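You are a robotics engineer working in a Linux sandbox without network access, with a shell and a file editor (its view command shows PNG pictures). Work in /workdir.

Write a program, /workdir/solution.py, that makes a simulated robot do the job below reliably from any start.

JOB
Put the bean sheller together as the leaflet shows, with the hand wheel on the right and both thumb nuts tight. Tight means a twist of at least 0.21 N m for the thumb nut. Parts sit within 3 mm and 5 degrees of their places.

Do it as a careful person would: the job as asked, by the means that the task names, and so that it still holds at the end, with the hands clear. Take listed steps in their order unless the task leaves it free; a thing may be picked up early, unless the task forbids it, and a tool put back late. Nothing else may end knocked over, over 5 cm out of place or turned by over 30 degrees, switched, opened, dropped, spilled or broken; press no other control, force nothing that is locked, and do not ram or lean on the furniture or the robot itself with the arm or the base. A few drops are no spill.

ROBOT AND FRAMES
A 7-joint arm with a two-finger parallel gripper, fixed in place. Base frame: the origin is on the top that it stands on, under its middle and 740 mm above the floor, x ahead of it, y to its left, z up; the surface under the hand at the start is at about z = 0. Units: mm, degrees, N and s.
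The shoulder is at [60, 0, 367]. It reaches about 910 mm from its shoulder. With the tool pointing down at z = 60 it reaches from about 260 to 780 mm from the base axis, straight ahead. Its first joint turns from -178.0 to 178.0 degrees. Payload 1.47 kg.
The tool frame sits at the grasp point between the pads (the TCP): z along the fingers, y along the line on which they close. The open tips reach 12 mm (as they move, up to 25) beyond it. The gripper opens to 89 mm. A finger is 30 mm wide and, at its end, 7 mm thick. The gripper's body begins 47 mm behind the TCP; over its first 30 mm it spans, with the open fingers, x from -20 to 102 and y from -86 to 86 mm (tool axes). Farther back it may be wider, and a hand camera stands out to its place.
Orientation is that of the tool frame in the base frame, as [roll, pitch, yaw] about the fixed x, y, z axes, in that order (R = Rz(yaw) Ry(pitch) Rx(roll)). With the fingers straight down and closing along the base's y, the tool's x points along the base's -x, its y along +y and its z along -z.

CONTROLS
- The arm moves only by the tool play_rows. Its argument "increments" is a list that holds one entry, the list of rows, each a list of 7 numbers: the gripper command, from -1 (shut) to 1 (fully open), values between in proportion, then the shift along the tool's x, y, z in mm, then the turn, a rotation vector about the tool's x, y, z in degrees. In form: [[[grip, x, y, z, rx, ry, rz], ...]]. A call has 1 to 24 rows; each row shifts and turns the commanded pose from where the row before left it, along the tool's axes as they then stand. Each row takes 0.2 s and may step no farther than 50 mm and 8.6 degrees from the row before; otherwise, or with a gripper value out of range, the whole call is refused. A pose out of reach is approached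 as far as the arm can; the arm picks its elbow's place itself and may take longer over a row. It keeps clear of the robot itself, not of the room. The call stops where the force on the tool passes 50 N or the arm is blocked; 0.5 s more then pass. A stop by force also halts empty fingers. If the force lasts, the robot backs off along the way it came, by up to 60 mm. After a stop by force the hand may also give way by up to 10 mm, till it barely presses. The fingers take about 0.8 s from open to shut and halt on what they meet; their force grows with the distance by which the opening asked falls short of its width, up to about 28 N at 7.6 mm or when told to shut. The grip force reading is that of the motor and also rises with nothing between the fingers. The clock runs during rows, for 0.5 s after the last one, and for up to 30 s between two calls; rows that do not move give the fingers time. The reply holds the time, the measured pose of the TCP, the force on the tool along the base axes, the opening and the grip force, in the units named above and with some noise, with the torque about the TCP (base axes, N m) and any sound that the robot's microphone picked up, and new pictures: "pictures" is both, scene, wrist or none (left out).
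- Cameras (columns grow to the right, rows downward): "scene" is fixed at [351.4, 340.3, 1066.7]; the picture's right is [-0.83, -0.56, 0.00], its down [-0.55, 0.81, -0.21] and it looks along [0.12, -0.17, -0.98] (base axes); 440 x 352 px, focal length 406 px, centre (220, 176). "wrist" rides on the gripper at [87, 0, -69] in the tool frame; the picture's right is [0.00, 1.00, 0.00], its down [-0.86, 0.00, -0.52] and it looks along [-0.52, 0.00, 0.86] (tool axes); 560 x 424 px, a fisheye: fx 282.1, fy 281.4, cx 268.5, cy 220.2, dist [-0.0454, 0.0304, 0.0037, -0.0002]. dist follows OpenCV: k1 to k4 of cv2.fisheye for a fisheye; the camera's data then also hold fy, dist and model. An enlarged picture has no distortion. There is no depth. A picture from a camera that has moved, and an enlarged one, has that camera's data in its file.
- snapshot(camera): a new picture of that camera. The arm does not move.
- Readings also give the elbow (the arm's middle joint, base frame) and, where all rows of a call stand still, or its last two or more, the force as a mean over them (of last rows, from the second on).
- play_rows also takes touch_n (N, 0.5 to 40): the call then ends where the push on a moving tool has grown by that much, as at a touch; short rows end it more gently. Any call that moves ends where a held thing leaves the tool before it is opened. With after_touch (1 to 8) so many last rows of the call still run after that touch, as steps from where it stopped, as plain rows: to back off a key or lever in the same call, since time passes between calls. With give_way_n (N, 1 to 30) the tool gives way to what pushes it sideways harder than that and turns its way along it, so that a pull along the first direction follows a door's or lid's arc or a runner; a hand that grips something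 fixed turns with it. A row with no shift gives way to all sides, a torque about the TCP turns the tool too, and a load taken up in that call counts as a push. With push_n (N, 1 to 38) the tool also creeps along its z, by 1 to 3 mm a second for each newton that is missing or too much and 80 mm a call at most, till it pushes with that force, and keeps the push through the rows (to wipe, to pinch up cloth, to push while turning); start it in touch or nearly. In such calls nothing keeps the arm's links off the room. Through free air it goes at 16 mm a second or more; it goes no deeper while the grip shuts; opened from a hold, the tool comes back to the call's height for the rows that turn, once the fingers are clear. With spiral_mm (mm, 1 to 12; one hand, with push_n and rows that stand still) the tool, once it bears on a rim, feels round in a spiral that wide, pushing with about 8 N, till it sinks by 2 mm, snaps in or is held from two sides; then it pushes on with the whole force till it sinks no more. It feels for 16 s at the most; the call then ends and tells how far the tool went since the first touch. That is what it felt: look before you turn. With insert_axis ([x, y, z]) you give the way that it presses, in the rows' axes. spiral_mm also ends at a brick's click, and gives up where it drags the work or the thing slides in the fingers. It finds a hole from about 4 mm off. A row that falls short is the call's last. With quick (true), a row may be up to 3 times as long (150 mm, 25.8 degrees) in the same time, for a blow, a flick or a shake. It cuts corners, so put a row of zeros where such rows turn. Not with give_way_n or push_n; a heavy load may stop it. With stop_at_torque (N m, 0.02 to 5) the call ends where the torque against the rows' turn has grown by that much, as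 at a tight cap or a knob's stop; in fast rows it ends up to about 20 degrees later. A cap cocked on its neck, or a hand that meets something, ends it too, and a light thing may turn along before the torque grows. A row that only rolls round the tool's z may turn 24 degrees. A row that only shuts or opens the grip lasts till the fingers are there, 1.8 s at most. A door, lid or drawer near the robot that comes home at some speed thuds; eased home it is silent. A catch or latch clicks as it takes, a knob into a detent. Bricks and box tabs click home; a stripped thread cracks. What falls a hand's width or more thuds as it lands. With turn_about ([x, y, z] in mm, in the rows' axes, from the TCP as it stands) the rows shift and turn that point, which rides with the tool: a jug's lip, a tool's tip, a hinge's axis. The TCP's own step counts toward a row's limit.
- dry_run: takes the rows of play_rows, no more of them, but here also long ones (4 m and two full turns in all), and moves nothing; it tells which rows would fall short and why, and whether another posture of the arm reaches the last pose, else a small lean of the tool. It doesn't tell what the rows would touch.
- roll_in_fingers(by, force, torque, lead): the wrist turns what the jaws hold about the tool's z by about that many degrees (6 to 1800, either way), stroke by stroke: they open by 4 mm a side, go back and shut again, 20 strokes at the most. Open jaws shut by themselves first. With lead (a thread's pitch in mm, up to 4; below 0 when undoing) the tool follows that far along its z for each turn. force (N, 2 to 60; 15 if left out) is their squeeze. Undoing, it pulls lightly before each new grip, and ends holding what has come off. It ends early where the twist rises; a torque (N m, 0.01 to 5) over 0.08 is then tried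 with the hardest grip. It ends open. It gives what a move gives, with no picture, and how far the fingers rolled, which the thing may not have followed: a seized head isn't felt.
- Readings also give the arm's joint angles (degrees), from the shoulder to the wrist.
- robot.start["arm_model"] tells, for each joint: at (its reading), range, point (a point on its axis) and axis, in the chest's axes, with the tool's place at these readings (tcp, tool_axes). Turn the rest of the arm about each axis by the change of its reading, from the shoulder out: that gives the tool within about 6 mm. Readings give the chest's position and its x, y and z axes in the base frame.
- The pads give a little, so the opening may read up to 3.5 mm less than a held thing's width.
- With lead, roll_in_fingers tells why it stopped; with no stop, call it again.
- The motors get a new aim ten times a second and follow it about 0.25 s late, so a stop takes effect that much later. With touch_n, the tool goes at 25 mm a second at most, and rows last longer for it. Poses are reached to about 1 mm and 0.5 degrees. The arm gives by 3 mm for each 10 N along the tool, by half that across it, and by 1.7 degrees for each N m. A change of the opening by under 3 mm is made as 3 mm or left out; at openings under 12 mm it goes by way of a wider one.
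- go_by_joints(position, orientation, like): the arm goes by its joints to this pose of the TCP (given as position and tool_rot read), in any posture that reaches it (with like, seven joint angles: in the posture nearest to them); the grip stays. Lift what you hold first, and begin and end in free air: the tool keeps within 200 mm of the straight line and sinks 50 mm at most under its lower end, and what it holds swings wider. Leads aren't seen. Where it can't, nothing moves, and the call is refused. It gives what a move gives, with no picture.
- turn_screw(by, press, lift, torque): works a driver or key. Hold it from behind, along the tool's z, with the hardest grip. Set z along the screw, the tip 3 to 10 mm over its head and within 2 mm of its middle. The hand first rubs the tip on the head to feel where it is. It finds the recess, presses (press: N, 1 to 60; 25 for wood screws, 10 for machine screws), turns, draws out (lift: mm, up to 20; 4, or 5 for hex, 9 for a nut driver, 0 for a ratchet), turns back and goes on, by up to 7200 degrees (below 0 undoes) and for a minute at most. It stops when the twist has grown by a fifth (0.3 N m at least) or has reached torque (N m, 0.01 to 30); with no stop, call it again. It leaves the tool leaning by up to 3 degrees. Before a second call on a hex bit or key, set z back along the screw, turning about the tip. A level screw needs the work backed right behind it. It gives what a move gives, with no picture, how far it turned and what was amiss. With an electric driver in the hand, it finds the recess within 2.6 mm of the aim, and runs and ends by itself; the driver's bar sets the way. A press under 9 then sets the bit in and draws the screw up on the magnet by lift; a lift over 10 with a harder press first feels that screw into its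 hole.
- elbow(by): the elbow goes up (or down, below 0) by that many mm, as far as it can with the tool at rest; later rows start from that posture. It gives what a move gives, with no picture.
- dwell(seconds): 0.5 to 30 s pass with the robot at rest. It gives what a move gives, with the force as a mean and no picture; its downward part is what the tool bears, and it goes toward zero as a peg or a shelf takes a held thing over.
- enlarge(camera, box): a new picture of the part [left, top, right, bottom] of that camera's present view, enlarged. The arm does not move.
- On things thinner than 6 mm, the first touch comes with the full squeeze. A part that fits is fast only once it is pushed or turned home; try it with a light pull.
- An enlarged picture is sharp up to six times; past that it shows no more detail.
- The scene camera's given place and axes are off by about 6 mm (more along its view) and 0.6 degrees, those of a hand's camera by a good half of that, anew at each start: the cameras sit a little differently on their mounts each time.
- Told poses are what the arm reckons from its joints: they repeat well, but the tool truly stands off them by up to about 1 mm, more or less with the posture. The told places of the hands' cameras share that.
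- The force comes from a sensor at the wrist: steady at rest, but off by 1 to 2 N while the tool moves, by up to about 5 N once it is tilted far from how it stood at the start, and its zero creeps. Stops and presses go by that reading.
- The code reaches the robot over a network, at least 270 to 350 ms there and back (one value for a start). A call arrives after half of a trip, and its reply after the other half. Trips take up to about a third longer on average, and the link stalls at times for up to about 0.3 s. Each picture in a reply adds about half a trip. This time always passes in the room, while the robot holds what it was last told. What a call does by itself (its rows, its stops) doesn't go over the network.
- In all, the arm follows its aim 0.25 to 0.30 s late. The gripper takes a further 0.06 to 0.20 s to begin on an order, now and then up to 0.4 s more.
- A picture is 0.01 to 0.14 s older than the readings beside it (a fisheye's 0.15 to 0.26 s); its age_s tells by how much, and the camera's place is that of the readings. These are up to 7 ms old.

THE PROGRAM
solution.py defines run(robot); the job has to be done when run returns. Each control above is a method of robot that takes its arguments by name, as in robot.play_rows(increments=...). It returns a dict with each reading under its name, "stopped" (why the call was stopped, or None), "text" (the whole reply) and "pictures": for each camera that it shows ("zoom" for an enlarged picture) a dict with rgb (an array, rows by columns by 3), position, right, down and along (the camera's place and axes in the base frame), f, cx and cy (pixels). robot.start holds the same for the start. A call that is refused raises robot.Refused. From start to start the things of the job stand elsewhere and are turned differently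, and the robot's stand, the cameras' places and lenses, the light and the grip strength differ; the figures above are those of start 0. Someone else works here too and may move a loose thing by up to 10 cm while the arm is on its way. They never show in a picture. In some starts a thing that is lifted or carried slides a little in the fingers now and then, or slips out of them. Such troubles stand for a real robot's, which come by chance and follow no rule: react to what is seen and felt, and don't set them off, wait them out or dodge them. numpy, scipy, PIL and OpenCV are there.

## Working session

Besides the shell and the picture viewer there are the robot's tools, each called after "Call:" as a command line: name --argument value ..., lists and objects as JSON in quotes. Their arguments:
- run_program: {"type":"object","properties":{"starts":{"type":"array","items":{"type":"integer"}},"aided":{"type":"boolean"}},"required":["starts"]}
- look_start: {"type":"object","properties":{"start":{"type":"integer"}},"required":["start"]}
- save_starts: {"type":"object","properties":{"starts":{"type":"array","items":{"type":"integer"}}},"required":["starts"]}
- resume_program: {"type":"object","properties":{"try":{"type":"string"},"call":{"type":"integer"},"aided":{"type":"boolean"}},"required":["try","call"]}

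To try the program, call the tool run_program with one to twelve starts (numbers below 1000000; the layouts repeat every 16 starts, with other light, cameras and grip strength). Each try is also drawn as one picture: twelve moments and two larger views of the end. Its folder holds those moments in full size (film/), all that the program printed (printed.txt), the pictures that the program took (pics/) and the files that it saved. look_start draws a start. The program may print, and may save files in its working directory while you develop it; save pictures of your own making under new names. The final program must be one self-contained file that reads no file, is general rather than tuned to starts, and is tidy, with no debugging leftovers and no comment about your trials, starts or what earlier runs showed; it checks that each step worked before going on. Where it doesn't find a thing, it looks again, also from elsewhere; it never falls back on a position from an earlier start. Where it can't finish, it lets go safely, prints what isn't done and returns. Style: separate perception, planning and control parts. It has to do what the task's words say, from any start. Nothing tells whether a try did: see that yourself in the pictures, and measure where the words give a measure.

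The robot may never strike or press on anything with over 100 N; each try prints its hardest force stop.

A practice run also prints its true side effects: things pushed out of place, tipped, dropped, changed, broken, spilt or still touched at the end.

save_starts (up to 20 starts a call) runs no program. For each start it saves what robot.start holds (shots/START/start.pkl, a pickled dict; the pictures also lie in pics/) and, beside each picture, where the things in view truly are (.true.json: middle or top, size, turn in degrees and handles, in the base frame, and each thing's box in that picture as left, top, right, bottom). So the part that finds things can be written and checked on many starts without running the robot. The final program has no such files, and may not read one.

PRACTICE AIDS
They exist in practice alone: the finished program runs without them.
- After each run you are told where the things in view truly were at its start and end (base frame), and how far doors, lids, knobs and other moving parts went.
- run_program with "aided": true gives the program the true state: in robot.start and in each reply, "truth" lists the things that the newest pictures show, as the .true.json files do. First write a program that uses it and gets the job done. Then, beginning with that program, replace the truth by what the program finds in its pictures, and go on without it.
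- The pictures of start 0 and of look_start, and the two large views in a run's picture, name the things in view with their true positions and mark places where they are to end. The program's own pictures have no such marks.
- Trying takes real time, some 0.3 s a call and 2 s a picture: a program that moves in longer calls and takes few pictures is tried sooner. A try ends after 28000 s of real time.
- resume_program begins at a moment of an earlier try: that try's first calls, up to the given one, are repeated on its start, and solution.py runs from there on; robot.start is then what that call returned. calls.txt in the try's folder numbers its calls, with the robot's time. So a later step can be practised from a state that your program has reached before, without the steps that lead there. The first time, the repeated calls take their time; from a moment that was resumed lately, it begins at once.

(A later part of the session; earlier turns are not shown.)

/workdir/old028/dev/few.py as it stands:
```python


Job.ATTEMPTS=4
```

```bash
cd /workdir && ls && wc -l src/*.py && cat build.py && cat dev/few.py dev/tap.py && df -h . | tail -1 && ls runs | tail -5
```

```text
adddrop.py
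b1.py
b2.py
build.py
c0.py
c1.py
c2.py
c3.py
calls.pkl
d0.py
d1.py
d2.py
d3.py
dev
dimfit.py
dimfit2.py
drops.pkl
ds.py
e1.py
e2.py
e3.py
ed.py
k0.py
lg.sh
lib.py
log.txt
lst.py
mock.py
mont.py
o0.py
o1.py
o2.py
o3.py
old028
p1.py
p2.py
p3.py
p4.py
p5.py
p6.py
p7.py
pics
pv.py
q.py
q2.py
q3.py
replay.py
rp.py
runs
s0.py
s1.py
shots
shots.pkl
solution.py
src
src_032
st.py
start0
states
states.pkl
t1.py
t2.py
t3.py
t4.py
t5.py
t6.py
t7.py
t8.py
v
v1.py
v2.py
v3.py
w1.py
w2.py
   176 src/00_head.py
   111 src/10_shapes.py
   215 src/15_parts.py
   214 src/20_vision.py
   122 src/22_fit.py
   319 src/24_chart.py
    85 src/40_kin.py
   422 src/42_plan.py
   235 src/50_arm.py
   184 src/55_scout.py
   306 src/60_job.py
  2389 total
import sys,glob
files=sorted(glob.glob('src/*.py'))
extra=sys.argv[1:]
open('solution.py','w').write(''.join(open(f).read() for f in files+extra))


Job.ATTEMPTS=8
Job.SEARCHES=2


import pickle,traceback,time
np.set_printoptions(suppress=True,precision=2,linewidth=190)
KN={'sheller frame':FRAME,'roller bearing':BEARING,'drive roller':DRIVE_ROLLER,'pressure roller':PRESSURE_ROLLER,'feed chute':CHUTE,'finger guard':GUARD,'thumb nut':NUT,'sheller leaflet':LEAFLET,'roller rest':REST}
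def PT(t,z=0): return shift(t['centre'][0],t['centre'][1],z)@turn(Z,t['yaw'])
import resource
LOG=open('log.txt','w');CALLS=open('calls.pkl','wb');TAP=None
def log(*a): print(f'#{TAP.n} p{TAP.pics-1}',*a,file=LOG,flush=True)
def six(a,b,axes=np.eye(3),pivot=None):
    d=offset_between(a,b,a[:3,3] if pivot is None else pivot);return np.r_[d[:3]@axes,np.degrees(d[3:]@axes)].round(1)
class Tap:
    def __init__(s,r): s.r=r;s.start=r.start;s.Refused=r.Refused;s.n=0;s.pics=0;pickle.dump(('start',{},r.start,''),CALLS);s.last=r.start;s.truth=None;s.tag='';s.known={}
    def __getattr__(s,name):
        def f(**k):
            try: r=getattr(s.r,name)(**k)
            except s.r.Refused as e: pickle.dump((name,k,None,s.tag),CALLS);log('   REFUSED',name,str(e)[:200]);raise
            s.n+=1;pickle.dump((name,k,r,s.tag),CALLS);CALLS.flush()
            if name=='go_by_joints':
                d=np.abs(np.array(r['joint angles'])-k['like']).max();m=np.linalg.norm(np.array(r['position'])-k['position']);dt=r['clock']-s.last['clock']
                if d>8 or m>2.5 or 'refus' in r['text']: log('   SWING',np.round(s.last['joint angles']),np.round(k['like']),np.round(r['joint angles']),round(m,1),round(dt,1))
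            if 'position' in r: s.last=r
            l=s.last
            if r.get('pictures'):
                s.truth=r.get('truth')
                for t in s.truth or []:
                    if t['name'] in KN: s.known[(t['name'],tuple(np.round(np.array(t['centre'])/3)))]=t
            s.pics+=len(r.get('pictures',{}))
            if r.get('stopped') and 'as much as was asked' not in r['stopped'] and 'amount asked' not in r['stopped']: log('   STOP',name,r['stopped'][:110],r.get('force'),r.get('position'),r.get('grip_width'))
            for key in r:
                if 'sound' in key or 'heard' in key or 'micro' in key:
                    if r[key]: log('   SOUND',r[key])
            return r
        return f
def watch(cls,name,after=None,before=None):
    inner=getattr(cls,name)
    def f(s,*a,**k):
        old,TAP.tag=TAP.tag,name;b=before(s,*a) if before else None
        try: r=inner(s,*a,**k)
        except Trouble as e: log(' TROUBLE in',name,e);raise
        except Exception: log(' EXCEPTION in',name,traceback.format_exc()[-700:]);raise
        finally: TAP.tag=old
        if after and ((out:=after(s,r,b,*a)) or name!='put_down'): log(' ',name,*out)
        return r
    setattr(cls,name,f)
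LAST=[]
_refine=refine
def refine(*a,**k):
    f=_refine(*a,**k);LAST.append(round(f.support,2));return f
def sup():
    r=list(LAST);LAST.clear();return r if len(r)<4 else max(r)
watch(Scout,'measure',lambda s,r,b,th:(th.kind.name,six(b,th.place,b[:3,:3]),sup()),lambda s,th:(LAST.clear(),th.place)[1])
watch(Scout,'measure_load',lambda s,r,b:(six(b,s.world.load.place),sup()),lambda s:(LAST.clear(),s.world.load.place)[1])
watch(Scout,'align',lambda s,r,b:(six(b[0],s.world.load.place),six(b[1],s.world.frame.place,b[1][:3,:3]),sup()),lambda s:(LAST.clear(),s.world.load.place,s.world.frame.place)[1:])
watch(Scout,'inspect',lambda s,r,b,seat,pl:(six(s.world.frame.place@pl,r.place,s.world.frame.place[:3,:3]),round(r.support,2),[(t['centre'][2],t['tilt']) for t in TAP.truth or [] if KN.get(t['name']) is seat.kind and np.linalg.norm(t['centre']-carry(s.world.frame.place@seat.place,seat.kind.shape.middle))<20]),lambda *a:LAST.clear())
watch(Scout,'calibrate',lambda s,r,b:(six(np.eye(4),s.arm.camera.mount),))
watch(Job,'fill',None,lambda s,seat,*_:log('SEAT',seat.name,TAP.last['clock']))
watch(Job,'pick',lambda s,r,b,th,ld,st:(th.middle.round(),'lean',round(angle_between(th.place[:3,2],Z)),'tilt',round(tilt(st.tool)),'cost',round(st.cost,1),'spare',round(st.spare),'w',ld.grip.width,s.arm.opening,st.joints.round()))
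watch(Job,'lower',lambda s,r,b,seat,T:(r,six(T,s.arm.tool,s.world.frame.place[:3,:3]),s.arm.push[:3].round(),s.arm.joints.round()))
watch(Job,'put_down',lambda s,r,b:(s.world.things[-1].middle.round(),'lean',round(angle_between(s.world.things[-1].place[:3,2],Z)),'tilt',round(tilt(s.arm.tool))) if b else (),lambda s:s.world.load)
watch(Job,'press_home',lambda *a:())
watch(Job,'draw_up',lambda s,r,b,sw:(round(r,2),sw))
watch(Job,'tighten',lambda s,*a:())
watch(Arm,'sink_to',lambda s,r,b,T,p,play:(((carry(s.tool,p)-carry(T,p))@turn(Z,heading(T[:3,1]))[:3,:3]).round(1),TAP.n-b),lambda *a:TAP.n)
def thing_of(t):
    k=KN[t['name']];c=t['centre']
    if k is DRIVE_ROLLER: T=PT(t,36)@shift(-8) if c[2]>33 else PT(t)@k.lying(k.resting[0])
    elif k is PRESSURE_ROLLER: T=PT(t,c[2])
    else: T=PT(t,t['foot_top_z'][0])
    return Thing(k,T)
def err(th):
    c=[t for t in TAP.known.values() if KN[t['name']] is th.kind]
    if not c: return f'{th.middle.round()} z-axis {th.place[2,2]:.1f}'
    t=min(c,key=lambda t:np.linalg.norm(th.middle[:2]-t['centre'][:2]));o=thing_of(t);per={NUT:1,FRAME:360,GUARD:360,DRIVE_ROLLER:360,LEAFLET:360}.get(th.kind,180)
    d=np.r_[th.middle-o.middle,(heading(th.place[:3,0])-t['yaw']+per/2)%per-per/2,angle_between(th.place[:3,2],o.place[:3,2])]
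    return ' '.join(f'{x:.0f}' for x in d)+(f' TILT {t}' if t['tilt']>12 else '')+(' BAD' if np.abs(d).max()>4.5 and th.kind is not LEAFLET else '')
AG=[]
_agreement=agreement
def agreement(*a):
    r=_agreement(*a);AG.append(r);return r
def best_after(s,r,b,kind,fits,views,labels):
    good=[f for f in fits if f.support>.35]
    rows=sorted(((f.support+c+d,f.support,c,d,angle_between(f.place[:3,2],Z)) for f,c,d in zip(good,AG[0::2],AG[1::2])),reverse=True)
    return kind.name,len(views),(carry(fits[0].place,kind.shape.middle).round() if fits else ''),' | '.join(' '.join(f'{x:.2f}' for x in row[1:4])+f' t{row[4]:.0f}' for row in rows[:3]),'->',(f't{angle_between(r.place[:3,2],Z):.0f} '+err(r)) if r else None
watch(Chart,'_best',best_after,lambda *a:(LAST.clear(),AG.clear()))
def survey_after(s,r,b,k):
    w=s.world;near=min([round(sh.distance(carry(t.place,t.kind.shape.skin)).min()) for sh,_ in w.clutter for t in w.things if t.kind is not LEAFLET] or [0])
    return TAP.last['clock'],'lacking',[k.name for k in s.KINDS if w.lacking(k)],'leaflets',[err(t) for t in w.of_kind(LEAFLET)],'frame',err(w.frame),'kept',sum(t in b for t in w.things),'clutter',len(w.clutter),near,'walls',[(round(heading(n)),round(o)) for n,o in w.walls]
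watch(Scout,'survey',survey_after,lambda s,*a:(TAP.known.clear(),list(s.world.things))[1])
watch(Scout,'look');watch(Scout,'find')
STEPS=[]
_lever=Arm.lever
def lever(s,p):
    r=_lever(s,p);STEPS.append((s.tool[2,3],s.push[:3].copy(),r));return r
Arm.lever=lever
def slide_after(s,r,b,seat,pl,aside):
    A=s.world.frame.place[:3,:3];T=b
    return r[0],'aside',round(aside,1),' '.join(f'{T[2,3]+seat.entry-z:.1f}:{f[2]:.0f}'+(f'/{l@A[:,0]:.0f}' if f[2]>14 else '') for z,f,l in STEPS if f[2]>5)
watch(Job,'slide_in',slide_after,lambda s,seat,pl,aside:(STEPS.clear(),s.seated_tool(pl))[1])
watch(Job,'bring');watch(Job,'take_stock')
watch(Arm,'push_down',lambda s,r,b,h,*_:(round(s.tool[2,3]-h,1),s.push[:3].round(),s.opening))
STATES=open('states.pkl','wb')
def snap(w,arm):
    return dict(things=[(t.kind.name,t.place.copy()) for t in w.things],built=[(SEATS.index(k),v.copy()) for k,v in w.built.items()],
      load=None if not w.load else (w.load.kind.name,w.load.place.copy(),w.load.kind.grips.index(w.load.grip)),mount=arm.camera.mount.copy(),tool=arm.tool.copy(),opening=arm.opening,joints=arm.joints.copy(),pics=TAP.pics,call=TAP.n,
      clutter=[(sh.low,sh.high) for sh,_ in w.clutter],edges=w.table_edges,walls=w.walls)
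def dump(cls,name):
    inner=getattr(cls,name)
    def f(s,*a,**k):
        b=snap(s.world,s.arm);r=None;sc=getattr(s,'scout',s)
        arg=((a[0].kind.name,a[0].place.copy()) if name=='measure' else (SEATS.index(a[0]),a[1]) if name=='inspect' else SEATS.index(a[0]) if name in('bring','survey') else None)
        try: r=inner(s,*a,**k);return r
        finally:
            pickle.dump((name,arg,b,snap(s.world,s.arm),r.place if name=='inspect' and r else sc.palette and sc.palette.table),STATES);STATES.flush()
    setattr(cls,name,f)
for n in ('measure','measure_load','align','inspect','survey'): dump(Scout,n)
dump(Job,'bring');dump(Job,'put_down')
_run=run
def run(robot):
    global TAP
    TAP=Tap(robot)
    try: _run(TAP)
    except Exception: log(traceback.format_exc()[-1500:]);print('crash')
    log('END',TAP.last['clock'],'cpu',round(time.process_time()),'MB',resource.getrusage(resource.RUSAGE_SELF).ru_maxrss//1024)
/dev/vda        252G   12G   70G  15% /
032_start189
033_start190
033_start191
033_start192
033_start193
```

```bash
cd /workdir && cat src/60_job.py
```

```text
# --------------------------------------------------------------------------
# The job
# --------------------------------------------------------------------------

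class Job:
    ATTEMPTS, SEARCHES = 14, 3
    FIRM_PUSH = 42.0
    SNUG, TIGHT_ENOUGH, TIGHT = 0.12, 0.26, 0.33  # N m
    FEELING_OFFSETS = [(0, 0), (0, 0), (0.8, 0), (-0.8, 0), (0, 1), (0, -1), (1.6, 0), (-1.6, 0)]

    def __init__(self, robot):
        self.arm, self.world = Arm(robot), World()
        self.scout = Scout(self.arm, self.world)
        self.in_doubt, self.tried = True, []
        self.mishaps = (Trouble, robot.Refused, ValueError, IndexError, cv2.error)

    def assemble(self):
        """Build the parts in, in the leaflet's order, and return the seats that are not done."""
        for done, seat in enumerate(SEATS):
            if not self.fill(seat):
                return SEATS[done:]
        return []

    def fill(self, seat):
        """Try to get a part into a seat, taking stock after each mishap, and tell whether it is there."""
        searches = 0
        for _ in range(self.ATTEMPTS):
            try:
                if self.in_doubt:
                    self.take_stock(seat)
                if seat not in self.world.built:
                    self.bring(seat)
                if seat in self.world.built:
                    self.secure(seat)
                    return True
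            except self.mishaps as mishap:
                print(f"{seat.name}: {mishap}")
                self.in_doubt, searches = True, searches + isinstance(mishap, Lost)
                if searches == self.SEARCHES:
                    break
        return False

    def take_stock(self, seat):
        """Get the hand empty and see how things stand."""
        self.back_out()
        with suppress(Trouble):
            self.put_down()
        self.scout.survey(seat)
        self.put_down()
        self.in_doubt = False

    def back_out(self):
        """Go straight up to where the hand is free to travel."""
        self.arm.rise_to(raised(self.arm.aim, self.arm.opening, self.world.load)[2, 3])

    # Moving a part

    def bring(self, seat):
        """Take a part to its seat or, if none lies well for that, lay one down in a better way."""
        world = self.world
        transfer = plan_transfer(world, seat, self.tried)
        if transfer is None:
            world.things, self.tried = [thing for thing in world.things if thing.kind is not seat.kind], []
            raise Trouble(f"no {seat.kind.name} is within reach")
        self.tried.append((transfer.load.grip, transfer.thing.middle))
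        self.pick(transfer.thing, transfer.load, transfer.pick)
        self.scout.measure_load()
        self.back_out()
        if transfer.place is None:
            self.put_down()
        else:
            self.build_in(seat, transfer.place)

    def pick(self, thing, load, planned):
        arm, world, name, as_planned = self.arm, self.world, thing.kind.name, inverse(thing.place)

        def following(tool):
            return thing.place @ as_planned @ tool

        travel(arm, world, planned.joints)
        world.things.remove(thing)
        arm.open_to(load.grip.opening + min(1.5 * planned.spare, 7))
        self.scout.measure(thing)
        try:
            arm.line(following(planned.near))
            self.scout.measure(thing)
            if not arm.line(following(planned.tool), 10, touch_n=5):
                raise Trouble(f"the hand met something on its way to the {name}")
            arm.shut()
            if not -4.5 < arm.opening - load.grip.width < 2.5:
                arm.open_to(max(arm.opening + 5, load.grip.opening))
                raise Trouble(f"the fingers missed the {name}")
            world.load = load
            if not arm.line(shift(z=LIFT) @ following(planned.tool), 6) and arm.stopped and holds(arm, load):
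                self.let_go()
                raise Trouble(f"the {name} does not come free")
        finally:
            arm.line(following(planned.hover))
        check_load(arm, world)

    def let_go(self):
        self.arm.open_to(self.world.load.grip.opening)
        self.world.load = None

    def put_down(self):
        """Put what the hand holds, if anything, on a free spot of the table."""
        arm, world, load = self.arm, self.world, self.world.load
        if load is None:
            return
        planned = plan_putting_down(world, arm.tool)
        if planned is None:
            raise Trouble(f"there is no room to put the {load.kind.name} down")
        travel(arm, world, planned.joints)
        arm.line(planned.near)
        if arm.line(shift(z=6) @ planned.tool, 10, touch_n=4):
            arm.feel_down_to(planned.tool[2, 3] - min(lowest_point(planned.tool, arm.opening) - 1, 14))
        place, kept = arm.tool @ load.place, holds(arm, load)
        self.let_go()
        arm.line(planned.hover)
        if not kept:
            raise Trouble(f"the {load.kind.name} slipped out of the fingers")
        world.things.append(Thing(load.kind, load.kind.settled(place, 20, 30)))

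    # Building a part in

    def build_in(self, seat, place):
        """Lower the held part to its pose `place` in the frame, feeling about if it does not enter."""
        arm, world = self.arm, self.world
        travel(arm, world, self.way_in(seat, place).joints)
        self.scout.measure_load()
        self.scout.measure(world.frame)
        arm.line(self.way_in(seat, place).hover)
        if not arm.line(shift(z=seat.entry + 6) @ self.seated_tool(place), 10, touch_n=5):
            check_load(arm, world)
            raise Trouble(f"the {seat.kind.name} met something on its way in")
        aside = 0.0
        for offset in self.FEELING_OFFSETS:
            self.scout.align()
            self.way_in(seat, place)
            if seat.kind is BEARING:
                entered, aside = self.slide_in(seat, place, aside)
            else:
                entered = self.lower(seat, self.seated_tool(shift(*offset) @ place))
            check_load(arm, world)
            if entered:
                self.let_go()
                world.built[seat] = place
                return self.back_out()
            arm.rise_to(self.seated_tool(place)[2, 3] + seat.entry + 6)
        raise Trouble(f"the {seat.kind.name} does not go in")

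    def way_in(self, seat, place):
        found = seat_station(Room(self.world, grace=2.5), self.world.frame.place @ place, self.world.load, seat)
        if not found:
            raise Trouble(f"the {seat.kind.name} can't go in as it is held")
        return found

    def seated_tool(self, place):
        return self.world.frame.place @ place @ inverse(self.world.load.place)

    def lower(self, seat, seated):
        """Go down towards the tool's pose for the seated part, and tell whether the part went in."""
        arm = self.arm
        arm.sink_to(shift(z=seat.entry + 1) @ seated, self.world.load.place[:3, 3], (0.4, 0.4))
        arm.feel_down_to(seated[2, 3] - 1.5)
        return arm.tool[2, 3] - seated[2, 3] < seat.entered

    def slide_in(self, seat, place, aside):
        """Push a bearing into its slot, `aside` mm along the frame from where the pictures put that.

        Its flanges have half a millimetre of play on the posts. One that lands on a post stalls and bears
        off the middle; the result then is False, with the offset to try next.
        """
        arm, frame = self.arm, self.world.frame.place
        seated, mouth = self.seated_tool(shift(aside) @ place), carry(frame @ place, seat.entry * Z)
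        arm.sink_to(shift(z=seat.entry - 2) @ seated, self.world.load.place[:3, 3], (0.25, 0.7))
        arm.tare(readings=3)
        depths, levers, stalled = [0.0] * 3, [], False
        while depths[-1] < 11 and len(levers) < 25 and not stalled:
            arm.push_on(1.5, 0.5)
            depths.append(seated[2, 3] + seat.entry - arm.tool[2, 3])
            levers.append(arm.lever(mouth) @ frame[:3, 0])
            stalled = arm.push[2] > self.FIRM_PUSH or arm.push[2] > 27 and depths[-1] - depths[-4] < 0.45
        arm.ease_off()
        if not stalled:
            self.scout.measure_load()
            seated = self.seated_tool(place)
            if arm.tool[2, 3] - seated[2, 3] < seat.entered:
                self.push_home(seated)
                return True, aside
        return False, np.clip(aside + np.clip(0.09 * np.mean(levers[-4:]), -0.5, 0.5), -1.5, 1.5)

    def push_home(self, seated):
        """Push the held bearing down its slot, until the force grows well beyond its drag."""
        arm, level = self.arm, seated[2, 3]
        deepest = deepest_push(Room(self.world), seated, self.world.load)
        arm.push_down(level + max(deepest, 2.5), self.FIRM_PUSH, slowly_below=level + 6)
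        arm.push_down(level + deepest, min(arm.push[2] + 12, self.FIRM_PUSH), slowly_below=level + 6)
        arm.ease_off()

    def secure(self, seat):
        """See that a part sits right, after pressing it home or tightening it if it needs that."""
        found, height = self.inspect(seat)
        if seat.kind is NUT and height < seat.entered:
            self.tighten(seat)
            found, height = self.inspect(seat)
        elif seat.kind is BEARING and 1.2 < height < seat.entry - 3:
            self.press_home(seat, height)
            found, height = self.inspect(seat)
        if height > max(seat.entered, 4):
            del self.world.built[seat]
            self.world.things.append(Thing(seat.kind, found))
        if height > 2.8:
            raise Trouble(f"it stands {height:.0f} mm too high")

    def inspect(self, seat):
        """The pose of the part in a seat, and how high it stands over its place."""
        world, middle = self.world, seat.kind.shape.middle
        fit = self.scout.inspect(seat, world.built[seat])
        if fit.support < seat.shown:
            del world.built[seat]
            raise Trouble("it is not in its place")
        return fit.place, (carry(fit.place, middle) - carry(world.frame.place @ world.built[seat], middle))[2]

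    def press_home(self, seat, height):
        arm, world = self.arm, self.world
        found = press_station(Room(world, seat), world.frame.place @ world.built[seat], arm.joints)
        if not found:
            raise Trouble("the fingers can't reach it to press it")
        travel(arm, world, found.joints)
        arm.open_to(PRESS_OPENING)
        ready = shift(z=max(height, seat.entry - BEARING_HEIGHT) + 2) @ found.tool
        arm.line(shift(z=6) @ ready, 10, touch_n=5)
        arm.sink_to(ready, tip_reach(PRESS_OPENING) * Z, (0.4, 1.0))
        arm.feel_down_to(found.tool[2, 3] - 3)
        arm.push_down(found.tool[2, 3] - 3, self.FIRM_PUSH, slowly_below=found.tool[2, 3] + 5)
        arm.ease_off()
        arm.open_to(PRESS_OPENING + 6)
        self.back_out()
        arm.open_to(30)

    # Tightening a nut

    def tighten(self, seat):
        arm, world = self.arm, self.world
        start, sweep = plan_strokes(Room(world), world.frame.place @ seat.place)
        if not start:
            raise Trouble("the fingers can't reach it to turn it")
        travel(arm, world, start.joints)
        arm.open_to(NUT_OPENING)
        if not arm.line(start.tool, 5, touch_n=5):
            raise Trouble("the fingers do not go round it")
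        snug = False
        for _ in range(int(3600 / sweep) + 6):
            arm.tare()
            arm.shut()
            if arm.opening < 20:
                break
            if snug:
                twist_held = self.draw_up(sweep)
                snug = twist_held > self.SNUG / 2
                if twist_held >= self.TIGHT_ENOUGH:
                    arm.open_to(NUT_OPENING)
                    return self.back_out()
            else:
                snug = not arm.roll(sweep, 1.3 * sweep / 360, stop_at_torque=self.SNUG)
            arm.open_to(NUT_OPENING)
            arm.roll_back(start.tool)
        arm.open_to(NUT_OPENING)
        raise Trouble("it does not get tight")

    def draw_up(self, sweep):
        """Turn on in small steps until the nut is tight, and return the greatest twist that it held."""
        most = 0.0
        for _ in range(min(int(sweep / 3), 16)):
            self.arm.roll(3)
            most = max(most, self.arm.push[5])
            if most >= self.TIGHT:
                break
        return most

    # Leaving

    def withdraw(self):
        """Put down what is still held, if need be on whatever is under it, and take the hand well clear."""
        arm = self.arm
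        self.back_out()
        with suppress(*self.mishaps):
            self.put_down()
        if self.world.load:
            arm.feel_down_to(0)
            self.let_go()
            self.back_out()
        arm.rise_to(arm.aim[2, 3] + 100)


def run(robot):
    job = Job(robot)
    undone = job.assemble()
    job.withdraw()
    if undone:
        print("Not done:", ", ".join(seat.name for seat in undone))
    else:
        print("The bean sheller is assembled and both thumb nuts are tight.")
```

```bash
cd /workdir && cat src/00_head.py src/10_shapes.py src/15_parts.py
```

```text
"""Assemble the bean sheller.

The file has five parts: geometry, the parts' shapes, perception, planning and
control; the job itself comes last. Units are mm, degrees and N, and a pose is
a 4 x 4 matrix in the base frame unless a name says otherwise.
"""
import copy
import itertools
from contextlib import suppress
from dataclasses import dataclass, field, replace
from functools import cached_property, lru_cache, partial

import cv2
import numpy as np
from scipy.spatial import ConvexHull
from scipy.spatial.transform import Rotation


# --------------------------------------------------------------------------
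# Geometry
# --------------------------------------------------------------------------

X, Y, Z = np.eye(3)


def pose(position=(0, 0, 0), rotation=None):
    matrix = np.eye(4)
    matrix[:3, 3] = position
    if rotation is not None:
        matrix[:3, :3] = rotation
    return matrix


def shift(x=0.0, y=0.0, z=0.0):
    return pose((x, y, z))


def turn(axis, degrees):
    """The pose that turns about a unit axis through the origin."""
    return pose(rotation=cv2.Rodrigues(np.radians(degrees) * np.asarray(axis, float))[0])


def twist(vector):
    """The pose for a small shift (mm) and rotation vector (radians)."""
    return pose(vector[:3], cv2.Rodrigues(np.array(vector[3:], float))[0])


def inverse(matrix):
    return pose(-matrix[:3, :3].T @ matrix[:3, 3], matrix[:3, :3].T)


def carry(matrix, points):
    return np.asarray(points, float) @ matrix[:3, :3].T + matrix[:3, 3]


def unit(vectors):
    return vectors / np.maximum(np.linalg.norm(vectors, axis=-1, keepdims=True), 1e-9)


def rotation_vector(matrix):
    return Rotation.from_matrix(matrix[:3, :3]).as_rotvec()


def angle_between(a, b):
    return float(np.degrees(np.arccos(np.clip(unit(a) @ unit(b), -1, 1))))


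def heading(vector):
    return float(np.degrees(np.arctan2(vector[1], vector[0])))


def wrap(degrees):
    return (degrees + 180) % 360 - 180


def blend(start, end, share):
    """The pose that lies the given share of the way from start to end."""
    swing = rotation_vector(inverse(start) @ end) * share
    return pose(start[:3, 3] + (end[:3, 3] - start[:3, 3]) * share,
                start[:3, :3] @ cv2.Rodrigues(swing)[0])


def box(x, y, z):
    return np.array(list(itertools.product(x, y, z)), float)


def prism(x, outline):
    """An outline in the y-z plane drawn out along x."""
    return np.array([(a, b, c) for a in x for b, c in outline], float)


def lathe(profile, axis, sides=32):
    """A round body about the x or z axis from (place along the axis, radius) pairs."""
    angles = np.arange(sides) * 2 * np.pi / sides
    points = np.array([(radius * np.cos(a), radius * np.sin(a), along)
                       for along, radius in profile for a in angles])
    return points[:, [2, 0, 1]] if axis == "x" else points


def circle(centre, radius):
    return lathe([(0, radius)], "z", 20) + centre


def surface_points(pieces, spacing):
    """Points strewn over the faces of convex pieces, their corners among them."""
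    points = []
    for corners in pieces:
        for triangle in corners[ConvexHull(corners).simplices]:
            count = int(np.linalg.norm(triangle - np.roll(triangle, 1, 0), axis=1).max() / spacing) + 1
            shares = np.array([(i, j, count - i - j) for i in range(count + 1) for j in range(count + 1 - i)])
            points.append(shares @ triangle / count)
    points = np.vstack(points)
    _, distinct = np.unique(np.round(points / spacing).astype(int), axis=0, return_index=True)
    return np.vstack([points[distinct]] + list(pieces))


class Shape:
    """A union of convex pieces, each of one colour, with lines drawn on it."""

    def __init__(self, pieces, marks=()):
        self.pieces = [corners for _, corners in pieces]
        self.colours = [colour for colour, _ in pieces]
        self.corners = np.vstack(self.pieces + list(marks))
        self.low, self.high = self.corners.min(0), self.corners.max(0)
        self.middle = (self.low + self.high) / 2
        self.radius = float(np.linalg.norm(self.corners - self.middle, axis=1).max())
        planes, self.first_plane, edges, normals, base = [], [], [], [], 0
        for corners in self.pieces:
            hull = ConvexHull(corners)
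            self.first_plane.append(len(planes))
            _, distinct = np.unique(hull.equations.round(4) + 0.0, axis=0, return_index=True)
            planes.extend(hull.equations[distinct])
            for face, neighbours in enumerate(hull.neighbors):
                for corner, other in enumerate(neighbours):
                    sides = hull.equations[[face, other], :3]
                    if face < other and sides[0] @ sides[1] < 0.9999:
                        edges.append(base + np.delete(hull.simplices[face], corner))
                        normals.append(sides)
            base += len(corners)
        self.drawn = np.arange(len(edges) + sum(map(len, marks))) >= len(edges)
        for loop in marks:
            edges.extend(base + np.array([i, (i + 1) % len(loop)]) for i in range(len(loop)))
            normals.extend([(Z, Z)] * len(loop))
            base += len(loop)
        self.planes, self.edges, self.edge_normals = map(np.array, (planes, edges, normals))
        self.sharp = np.einsum("ij,ij->i", *self.edge_normals.transpose(1, 0, 2)) < 0.8

    @cached_property
    def skin(self):
        return surface_points(self.pieces, 6)

    @cached_property
    def wires(self):
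        """Points along the lines between each piece's corners, for a lens that bends them."""
        shares = np.linspace(0, 1, 7)[:, None, None, None]
        return [corners if len(corners) > 16 else (corners * shares + corners[:, None] * (1 - shares)).reshape(-1, 3)
                for corners in self.pieces]

    def lowest(self, place):
        return float(carry(place, self.corners)[:, 2].min())

    def cast(self, origin, rays):
        """How far along each ray the shape is met (inf for a miss), and the normal there."""
        slope = rays @ self.planes[:, :3].T
        height = self.planes[:, :3] @ origin + self.planes[:, 3]
        reach = -height / np.where(np.abs(slope) < 1e-12, 1e-12, slope)
        entries = np.where(slope < 0, reach, -np.inf)
        enter = np.maximum.reduceat(entries, self.first_plane, axis=1)
        leave = np.minimum.reduceat(np.where(slope < 0, np.inf, reach), self.first_plane, axis=1)
        depth = np.where((enter < leave) & (enter > 0), enter, np.inf).min(1)
        return depth, self.planes[np.abs(entries - np.nan_to_num(depth, posinf=0)[:, None]).argmin(1), :3]

    def distance(self, points):
        """A lower bound of each point's distance from the shape; below 0 inside."""
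        heights = points @ self.planes[:, :3].T + self.planes[:, 3]
        return np.maximum.reduceat(heights, self.first_plane, axis=1).min(1)


# --------------------------------------------------------------------------
# The shapes of the parts and of the robot
# --------------------------------------------------------------------------

# In the frame's own axes x runs along the rollers to the hand wheel, y to the back.
BASE_TOP, SOCKET_FLOOR, SLOT_FLOOR, POST_TOP, NUT_FLOOR, STUD_TOP = 13.1, 14.0, 43.8, 101.2, 113.0, 125.0
POST_X, SLOT_Y, STUD_Y, SOCKET_Y = 60.5, 10.2, 30.0, -30.1
BEARING_HEIGHT, SHAFT_HEIGHT = 28.0, 19.0
GUARD_TOP, GUARD_HOLE_Y = 13.7, 17.1


def frame_shape():
    pieces = [("green", box((-95, 95), (-60, 60), (0, BASE_TOP)))]
    for side in (-1, 1):
        x = (side * POST_X - 4.9, side * POST_X + 4.9)
        pieces.append(("green", box(x, (SLOT_Y - 25.1, SLOT_Y + 25.1), (BASE_TOP, SLOT_FLOOR))))
        for way in (-1, 1):
            post = [(12.5, SLOT_FLOOR), (25.1, SLOT_FLOOR), (25.1, POST_TOP), (14.5, POST_TOP), (12.5, POST_TOP - 3)]
            pieces.append(("green", prism(x, [(SLOT_Y + way * y, z) for y, z in post])))
        stud = lathe([(POST_TOP, 3), (STUD_TOP - 1, 3), (STUD_TOP, 2)], "z", 12)
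        pieces.append(("steel", stud + (side * POST_X, STUD_Y, 0)))
        pieces.append(("green", box((side * 29, side * 34), (SOCKET_Y - 17, SOCKET_Y + 17), (BASE_TOP, 26.6))))
        pieces.append(("green", box((-29, 29), (SOCKET_Y + side * 12, SOCKET_Y + side * 17), (BASE_TOP, 26.6))))
    label = box((-89.9, -43.3), (-52.3, -36.2), (BASE_TOP,))[[0, 1, 3, 2]]
    return Shape(pieces, [label])


def bearing_shape():
    pieces = []
    for x, wide, foot in (((-9.55, -5.6), 17.1, 12.5), ((5.6, 9.55), 17.1, 12.5), ((-5.6, 5.6), 12.05, 11.7)):
        pieces.append(("brass", prism(x, [(-foot, 0), (foot, 0), (wide, 14), (-wide, 14)])))
        for way in (-1, 1):
            ear = [(5.5, 14), (wide, 14), (wide, BEARING_HEIGHT), (7, BEARING_HEIGHT), (5.5, BEARING_HEIGHT - 2)]
            pieces.append(("brass", prism(x, [(way * y, z) for y, z in ear])))
    return Shape(pieces)


def roller_shape(colour, wheel):
    pieces = [("steel", lathe([(-72, 5), (74 if wheel else 72, 5)], "x", 12)),
              (colour, lathe([(-50, 11.6), (-48, 13.55), (48, 13.55), (50, 11.6)], "x", 24))]
    if wheel:
        pieces.append(("black", lathe([(74, 29.5), (76.4, 31.9), (85.6, 31.9), (88, 29.5)], "x")))
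    return Shape(pieces)


def chute_shape():
    pieces = [box((-28, 28), (-11.1, 11.1), (0, 13.6)), box((-19.7, 19.7), (-6.1, 6.1), (13.6, 58)),
              box((-30.1, 30.1), (-22.1, 22.1), (58, 61))]
    pieces += [box((side * 26.2, side * 30.1), (-22.1, 22.1), (61, 73)) for side in (-1, 1)]
    return Shape([("grey", piece) for piece in pieces])


def guard_shape():
    pieces = [box((-72, 72), (-27.5, 27.5), (7, GUARD_TOP)), box((-27.6, 27.6), (-9.6, 4.6), (GUARD_TOP, 36))]
    pieces += [box((side * 50.8, side * 70), (-26, 26), (0, 7)) for side in (-1, 1)]
    holes = [circle((side * POST_X, GUARD_HOLE_Y, GUARD_TOP), 3.7) for side in (-1, 1)]
    return Shape([("green", piece) for piece in pieces], holes)


def nut_shape():
    return Shape([("black", lathe([(5.8, 13.95), (18, 13.95)], "z")), ("black", lathe([(0, 8), (5.8, 8)], "z", 20))],
                 [circle((0, 0, 18), 3.4)])


def rest_shape():
    pieces = [box((-70, 70), (-62, 62), (0, 4))]
    for side in (-1, 1):
        x = (side * 53, side * 63)
        pieces.append(box(x, (-54, 54), (4, 31)))
        pieces += [box(x, (y - 3, y + 3), (31, 39)) for y in (-45.5, -26.5, 26.5, 45.5)]
    return Shape([("brown", piece) for piece in pieces])


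def leaflet_shape():
    return Shape([("white", prism((-210, 210), [(-96.5, 2), (-94, 0), (57, 263), (54.5, 265)])),
                  ("white", box((-210, 210), (-96.5, 96.5), (0, 3)))])


def tip_reach(opening):
    """How far the finger tips stand beyond the TCP; the linkage swings them forward as they close."""
    return float(np.sqrt(54.7 ** 2 - (opening / 2 - 7.5) ** 2) - 29.2)


def finger_pieces(opening):
    half, tip = opening / 2, tip_reach(opening)
    link = [(half + 6, tip - 42), (half + 16, tip - 38), (half + 36, tip - 58), (min(half + 52, 87), tip - 70),
            (min(half + 52, 87), tip - 82), (50, -92), (12, -47)]
    pieces = []
    for side in (-1, 1):
        pieces += [box((-15.5, 15.5), (side * half, side * (half + 7)), (tip - 42, tip)),
                   box((-8.5, 8.5), (side * (half + 7), side * (half + 13.5)), (tip - 45, tip - 9)),
                   prism((-15, 15), [(side * y, z) for y, z in link])]
    return pieces


@lru_cache(maxsize=None)
def hand_shape(opening):
    return Shape([("black", piece) for piece in finger_pieces(opening) + [HAND_BODY]])


HAND_BODY = np.vstack([box((-22, 22), (-51, 51), (-47,)), box((-37, 37), (-51, 51), (-130, -150))])
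HAND_FITTINGS = [box((-59, -30), (-19, 19), (-122, -82)), box((72, 114), (-20, 20), (-106, -62)),
                 np.vstack([box((30,), (-8, 8), (-136, -112)), box((80,), (-8, 8), (-106, -84))]),
                 lathe([(-290, 48), (-150, 48)], "z", 12)]
STAND = Shape([("black", box((-139, 139), (-137, 214), (68, 101))),
               ("grey", lathe([(0, 125), (68, 125)], "z", 16)),
               ("black", lathe([(101, 48), (1100, 48)], "z", 12) + (-100, 165, 0))])
ARM_BASE = Shape([("white", lathe([(101, 68), (430, 68)], "z", 16) + (60, 0, 0))])
ROBOT_BASE = [(STAND, np.eye(4)), (ARM_BASE, np.eye(4))]


# --------------------------------------------------------------------------
# The parts: how they lie, how they can be held and where they belong
# --------------------------------------------------------------------------

@dataclass(eq=False)
class Grip:
    """The tool's pose in a part's frame. Only a grip that `fits` serves to build the part in."""
    tool: np.ndarray
    width: float
    cost: float
    fits: bool

    @property
    def opening(self):
        """The least opening at which the fingers are clear of the part."""
        return self.width + 7


def grips_about(centre, closing, width, depths, leans=(-60, -45, -30, -20, -10, 0, 10, 20, 30, 45, 60), cost=0.0):
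    """Grips that close along one axis, from above or leaning, with the tips this far past the centre."""
    down = unit(closing * closing[2] - Z) if abs(closing[2]) < 0.99 else X
    upright = pose(rotation=np.array([np.cross(closing, down), closing, down]).T)
    return [Grip(pose(centre) @ upright @ turn(Y, lean) @ turn(Z, flip) @ shift(z=depth - tip_reach(width)),
                 width, cost + 0.6 * rank, True)
            for rank, depth in enumerate(depths) for lean in leans for flip in (0, 180)]


def grips_round(centre, closing, width, depths=(4, 0, -4)):
    """Grips from all round one axis, also with a corner of the pads, to pick a fallen part up."""
    return [Grip(grip.tool @ shift(aside), width, grip.cost + 1.5 + abs(aside) / 9, False)
            for grip in grips_about(centre, closing, width, depths, np.arange(-180, 180, 7.5))
            for aside in (0, -6, 6, -11, 11)]


def attitudes(pitches, spin=0):
    """Rotations that sample how a part may lean, if it looks alike again after `spin` degrees about its z."""
    return [turn(Y, pitch) @ turn(Z, yaw) for pitch in pitches
            for yaw in np.linspace(0, spin, max(int(spin / 22 * np.sin(np.radians(pitch))), 1), endpoint=False)]


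@dataclass(eq=False)
class Kind:
    """A sort of thing. It is `alike` under some rotations, may have any of the `tumbled` attitudes after
    a fall, and stays put on the table in the `resting` ones, of which the first is the upright one."""
    name: str
    shape: Shape
    colour: str
    grips: list = field(default_factory=list)
    alike: list = field(default_factory=lambda: [np.eye(4)])
    tumbled: list = field(default_factory=list)
    resting: list = field(default_factory=lambda: [np.eye(4)])
    cradled: list = field(default_factory=list)

    def angle_apart(self, one, other):
        """The least turn, in degrees, between two poses of the part."""
        trace = max(np.sum(one[:3, :3] * (other @ same)[:3, :3]) for same in self.alike)
        return np.degrees(np.arccos(np.clip((trace - 1) / 2, -1, 1)))

    def turned(self, place, axis, degrees):
        """A pose turned about an axis of the base through the part's middle."""
        middle = carry(place, self.shape.middle)
        return pose(middle) @ turn(axis, degrees) @ pose(-middle) @ place

    def lying(self, attitude):
        """The pose on the table, with its middle over the origin, for a rotation of the shape."""
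        middle = carry(attitude, self.shape.middle)
        return shift(-middle[0], -middle[1], -self.shape.lowest(attitude)) @ attitude

    def settled(self, place, degrees, gap):
        """The pose of rest on the table that is within so many degrees and mm of a pose; else that pose itself."""
        ups = [place[:3, :3] @ (attitude @ same)[2, :3] for attitude in self.resting for same in self.alike]
        up = max(ups, key=lambda up: up[2])
        level = self.turned(place, unit(np.cross(up, Z)), angle_between(up, Z))
        near = angle_between(up, Z) < degrees and self.shape.lowest(level) < gap
        return shift(z=-self.shape.lowest(level)) @ level if near else place


def roller_kind(name, colour, wheel):
    grips = []
    for roll in (0, -20, 20, -40, 40):
        closing = turn(X, roll)[:3, 1]
        for x in (18, 0, -18):
            grips += grips_about((x, 0, 0), closing, 27.1, (7, 2), cost=abs(x - 18 * wheel) / 12)
        for x in (-38, 38):
            grips += [replace(grip, fits=False) for grip in grips_about((x, 0, 0), closing, 27.1, (7, 2), cost=5)]
    ends = (0,) if wheel else (0, 180)
    alike = [turn(X, roll) @ turn(Z, end) for end in ends for roll in (0, -20, 20, -40, 40)]
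    return Kind(name, roller_shape(colour, wheel), colour, grips, alike, attitudes(range(-90, 91, 15)),
                [turn(Y, -8.4 * wheel)], [shift(z=36)])


def nut_grips():
    """Only a grip along its axis fits, since the wrist has to turn it."""
    grips = []
    for closing in (turn(Z, yaw)[:3, 0] for yaw in range(0, 180, 30)):
        grips += grips_about((0, 0, 12), closing, 27.9, (5, -1), (0,)) + grips_round((0, 0, 12), closing, 27.9, (5, 2, 0))
    return grips


END_FOR_END = [np.eye(4), turn(Z, 180)]
ALL_PITCHES = np.arange(0, 181, 22.5)
FRAME = Kind("frame", frame_shape(), "green")
REST = Kind("roller rest", rest_shape(), "brown", alike=END_FOR_END)
LEAFLET = Kind("leaflet", leaflet_shape(), "white")
BEARING = Kind("bearing", bearing_shape(), "brass",
               grips_about((0, 0, 20), X, 19.1, (4, 0)) + grips_round((0, 0, 15), X, 19.1)
               + grips_round((0, 0, 19), Y, 34.2) + grips_round((0, 0, 14), Z, 28),
               END_FOR_END, attitudes(ALL_PITCHES, 180), [np.eye(4), turn(X, 68), turn(Y, 90), turn(X, 180)])
DRIVE_ROLLER = roller_kind("drive roller", "black", wheel=True)
PRESSURE_ROLLER = roller_kind("pressure roller", "cream", wheel=False)
CHUTE = Kind("chute", chute_shape(), "grey",
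             grips_about((0, 0, 66), X, 60.2, (7,)) + grips_round((0, 0, 64), X, 60.2, (7, 0))
             + grips_round((0, 0, 36), X, 39.4, (4,)) + grips_round((0, 0, 36), Y, 12.2, (4,))
             + grips_round((0, 0, 7), X, 56, (4,)) + grips_round((0, 0, 66), Y, 44.2, (0, -15)),
             END_FOR_END, attitudes(ALL_PITCHES, 180), [np.eye(4), turn(X, 79.3), turn(Y, 87.9), turn(X, 180)])
GUARD = Kind("guard", guard_shape(), "green",
             grips_about((0, -2.5, 27), Y, 13.9, (9, 3, -1))
             + grips_about((0, -2.5, 27), X, 55.8, (9, 3, -1), cost=0.5)
             + [grip for x in (-48, 0, 48) for grip in grips_round((x, 0, 10), Y, 55, (4,))],
             tumbled=attitudes(ALL_PITCHES, 360))
NUT = Kind("thumb nut", nut_shape(), "black", nut_grips(), [turn(Z, yaw) for yaw in range(0, 360, 30)],
           attitudes(range(0, 181, 15)), [np.eye(4), turn(X, 90), turn(X, 180)])


@dataclass(eq=False)
class Seat:
    """Where a part belongs in the frame, and heights over that: where it starts to enter, under which it
    has surely entered, and to which the hand must be able to bring it, leaning no more than `steepest`.
    The seat counts as filled if a picture bears out the share `shown` of the part's edges."""
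    name: str
    kind: Kind
    place: np.ndarray
    entry: float
    entered: float = 2.0
    release: float = 0.0
    steepest: float = 50.0
    shown: float = 0.45


def bearing_seats(name, floor):
    entry = POST_TOP - floor
    return [Seat(f"{side} {name} bearing", BEARING, shift(x, SLOT_Y, floor), entry,
                 entered=entry - 7, release=entry - 19, steepest=25.0, shown=0.6)
            for side, x in (("left", -POST_X), ("right", POST_X))]


def roller_seat(kind, floor):
    return Seat(kind.name, kind, shift(0, SLOT_Y, floor + SHAFT_HEIGHT), 23.0, 3.0)


UPPER_FLOOR = SLOT_FLOOR + BEARING_HEIGHT
SEATS = [*bearing_seats("lower", SLOT_FLOOR), roller_seat(DRIVE_ROLLER, SLOT_FLOOR),
         *bearing_seats("upper", UPPER_FLOOR), roller_seat(PRESSURE_ROLLER, UPPER_FLOOR),
         Seat("chute", CHUTE, shift(0, SOCKET_Y, SOCKET_FLOOR), 13.0),
         Seat("guard", GUARD, shift(0, STUD_Y - GUARD_HOLE_Y, POST_TOP), STUD_TOP - POST_TOP),
         *[Seat(f"{side} thumb nut", NUT, shift(x, STUD_Y, NUT_FLOOR), STUD_TOP - NUT_FLOOR, 9.0)
           for side, x in (("left", -POST_X), ("right", POST_X))]]


@dataclass(eq=False)
class Thing:
    kind: Kind
    place: np.ndarray

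    @property
    def middle(self):
        return carry(self.place, self.kind.shape.middle)

    @property
    def body(self):
        return self.kind.shape, self.place


@dataclass
class Load:
    """A part in the fingers, with its pose in the tool's frame."""
    kind: Kind
    place: np.ndarray
    grip: Grip


@dataclass
class World:
    """What is known: loose things, built-in parts, other clutter, the table, the walls and what the hand holds."""
    things: list = field(default_factory=list)
    built: dict = field(default_factory=dict)
    clutter: list = field(default_factory=list)
    table_edges: list = field(default_factory=list)
    walls: list = field(default_factory=list)
    load: Load = None

    def of_kind(self, kind):
        return [thing for thing in self.things if thing.kind is kind]

    @property
    def frame(self):
        return self.of_kind(FRAME)[0]

    def riders(self, frame, without=None):
        """Shapes and poses of the built-in parts, for a pose of the frame."""
        return [(seat.kind.shape, frame @ place) for seat, place in self.built.items() if seat is not without]

    def built_bodies(self, without=None):
        return self.riders(self.frame.place, without) if self.built else []

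    def lacking(self, kind):
        """How many things of a kind are still to be found."""
        wanted = sum(seat.kind is kind and seat not in self.built for seat in SEATS) if kind.grips else 1
        return wanted - len(self.of_kind(kind)) - bool(self.load and self.load.kind is kind)

    def bodies(self, without=None):
        """Shapes and poses of all things and built-in parts, but for one thing or the part in one seat."""
        return [thing.body for thing in self.things if thing is not without] + self.built_bodies(without)
```

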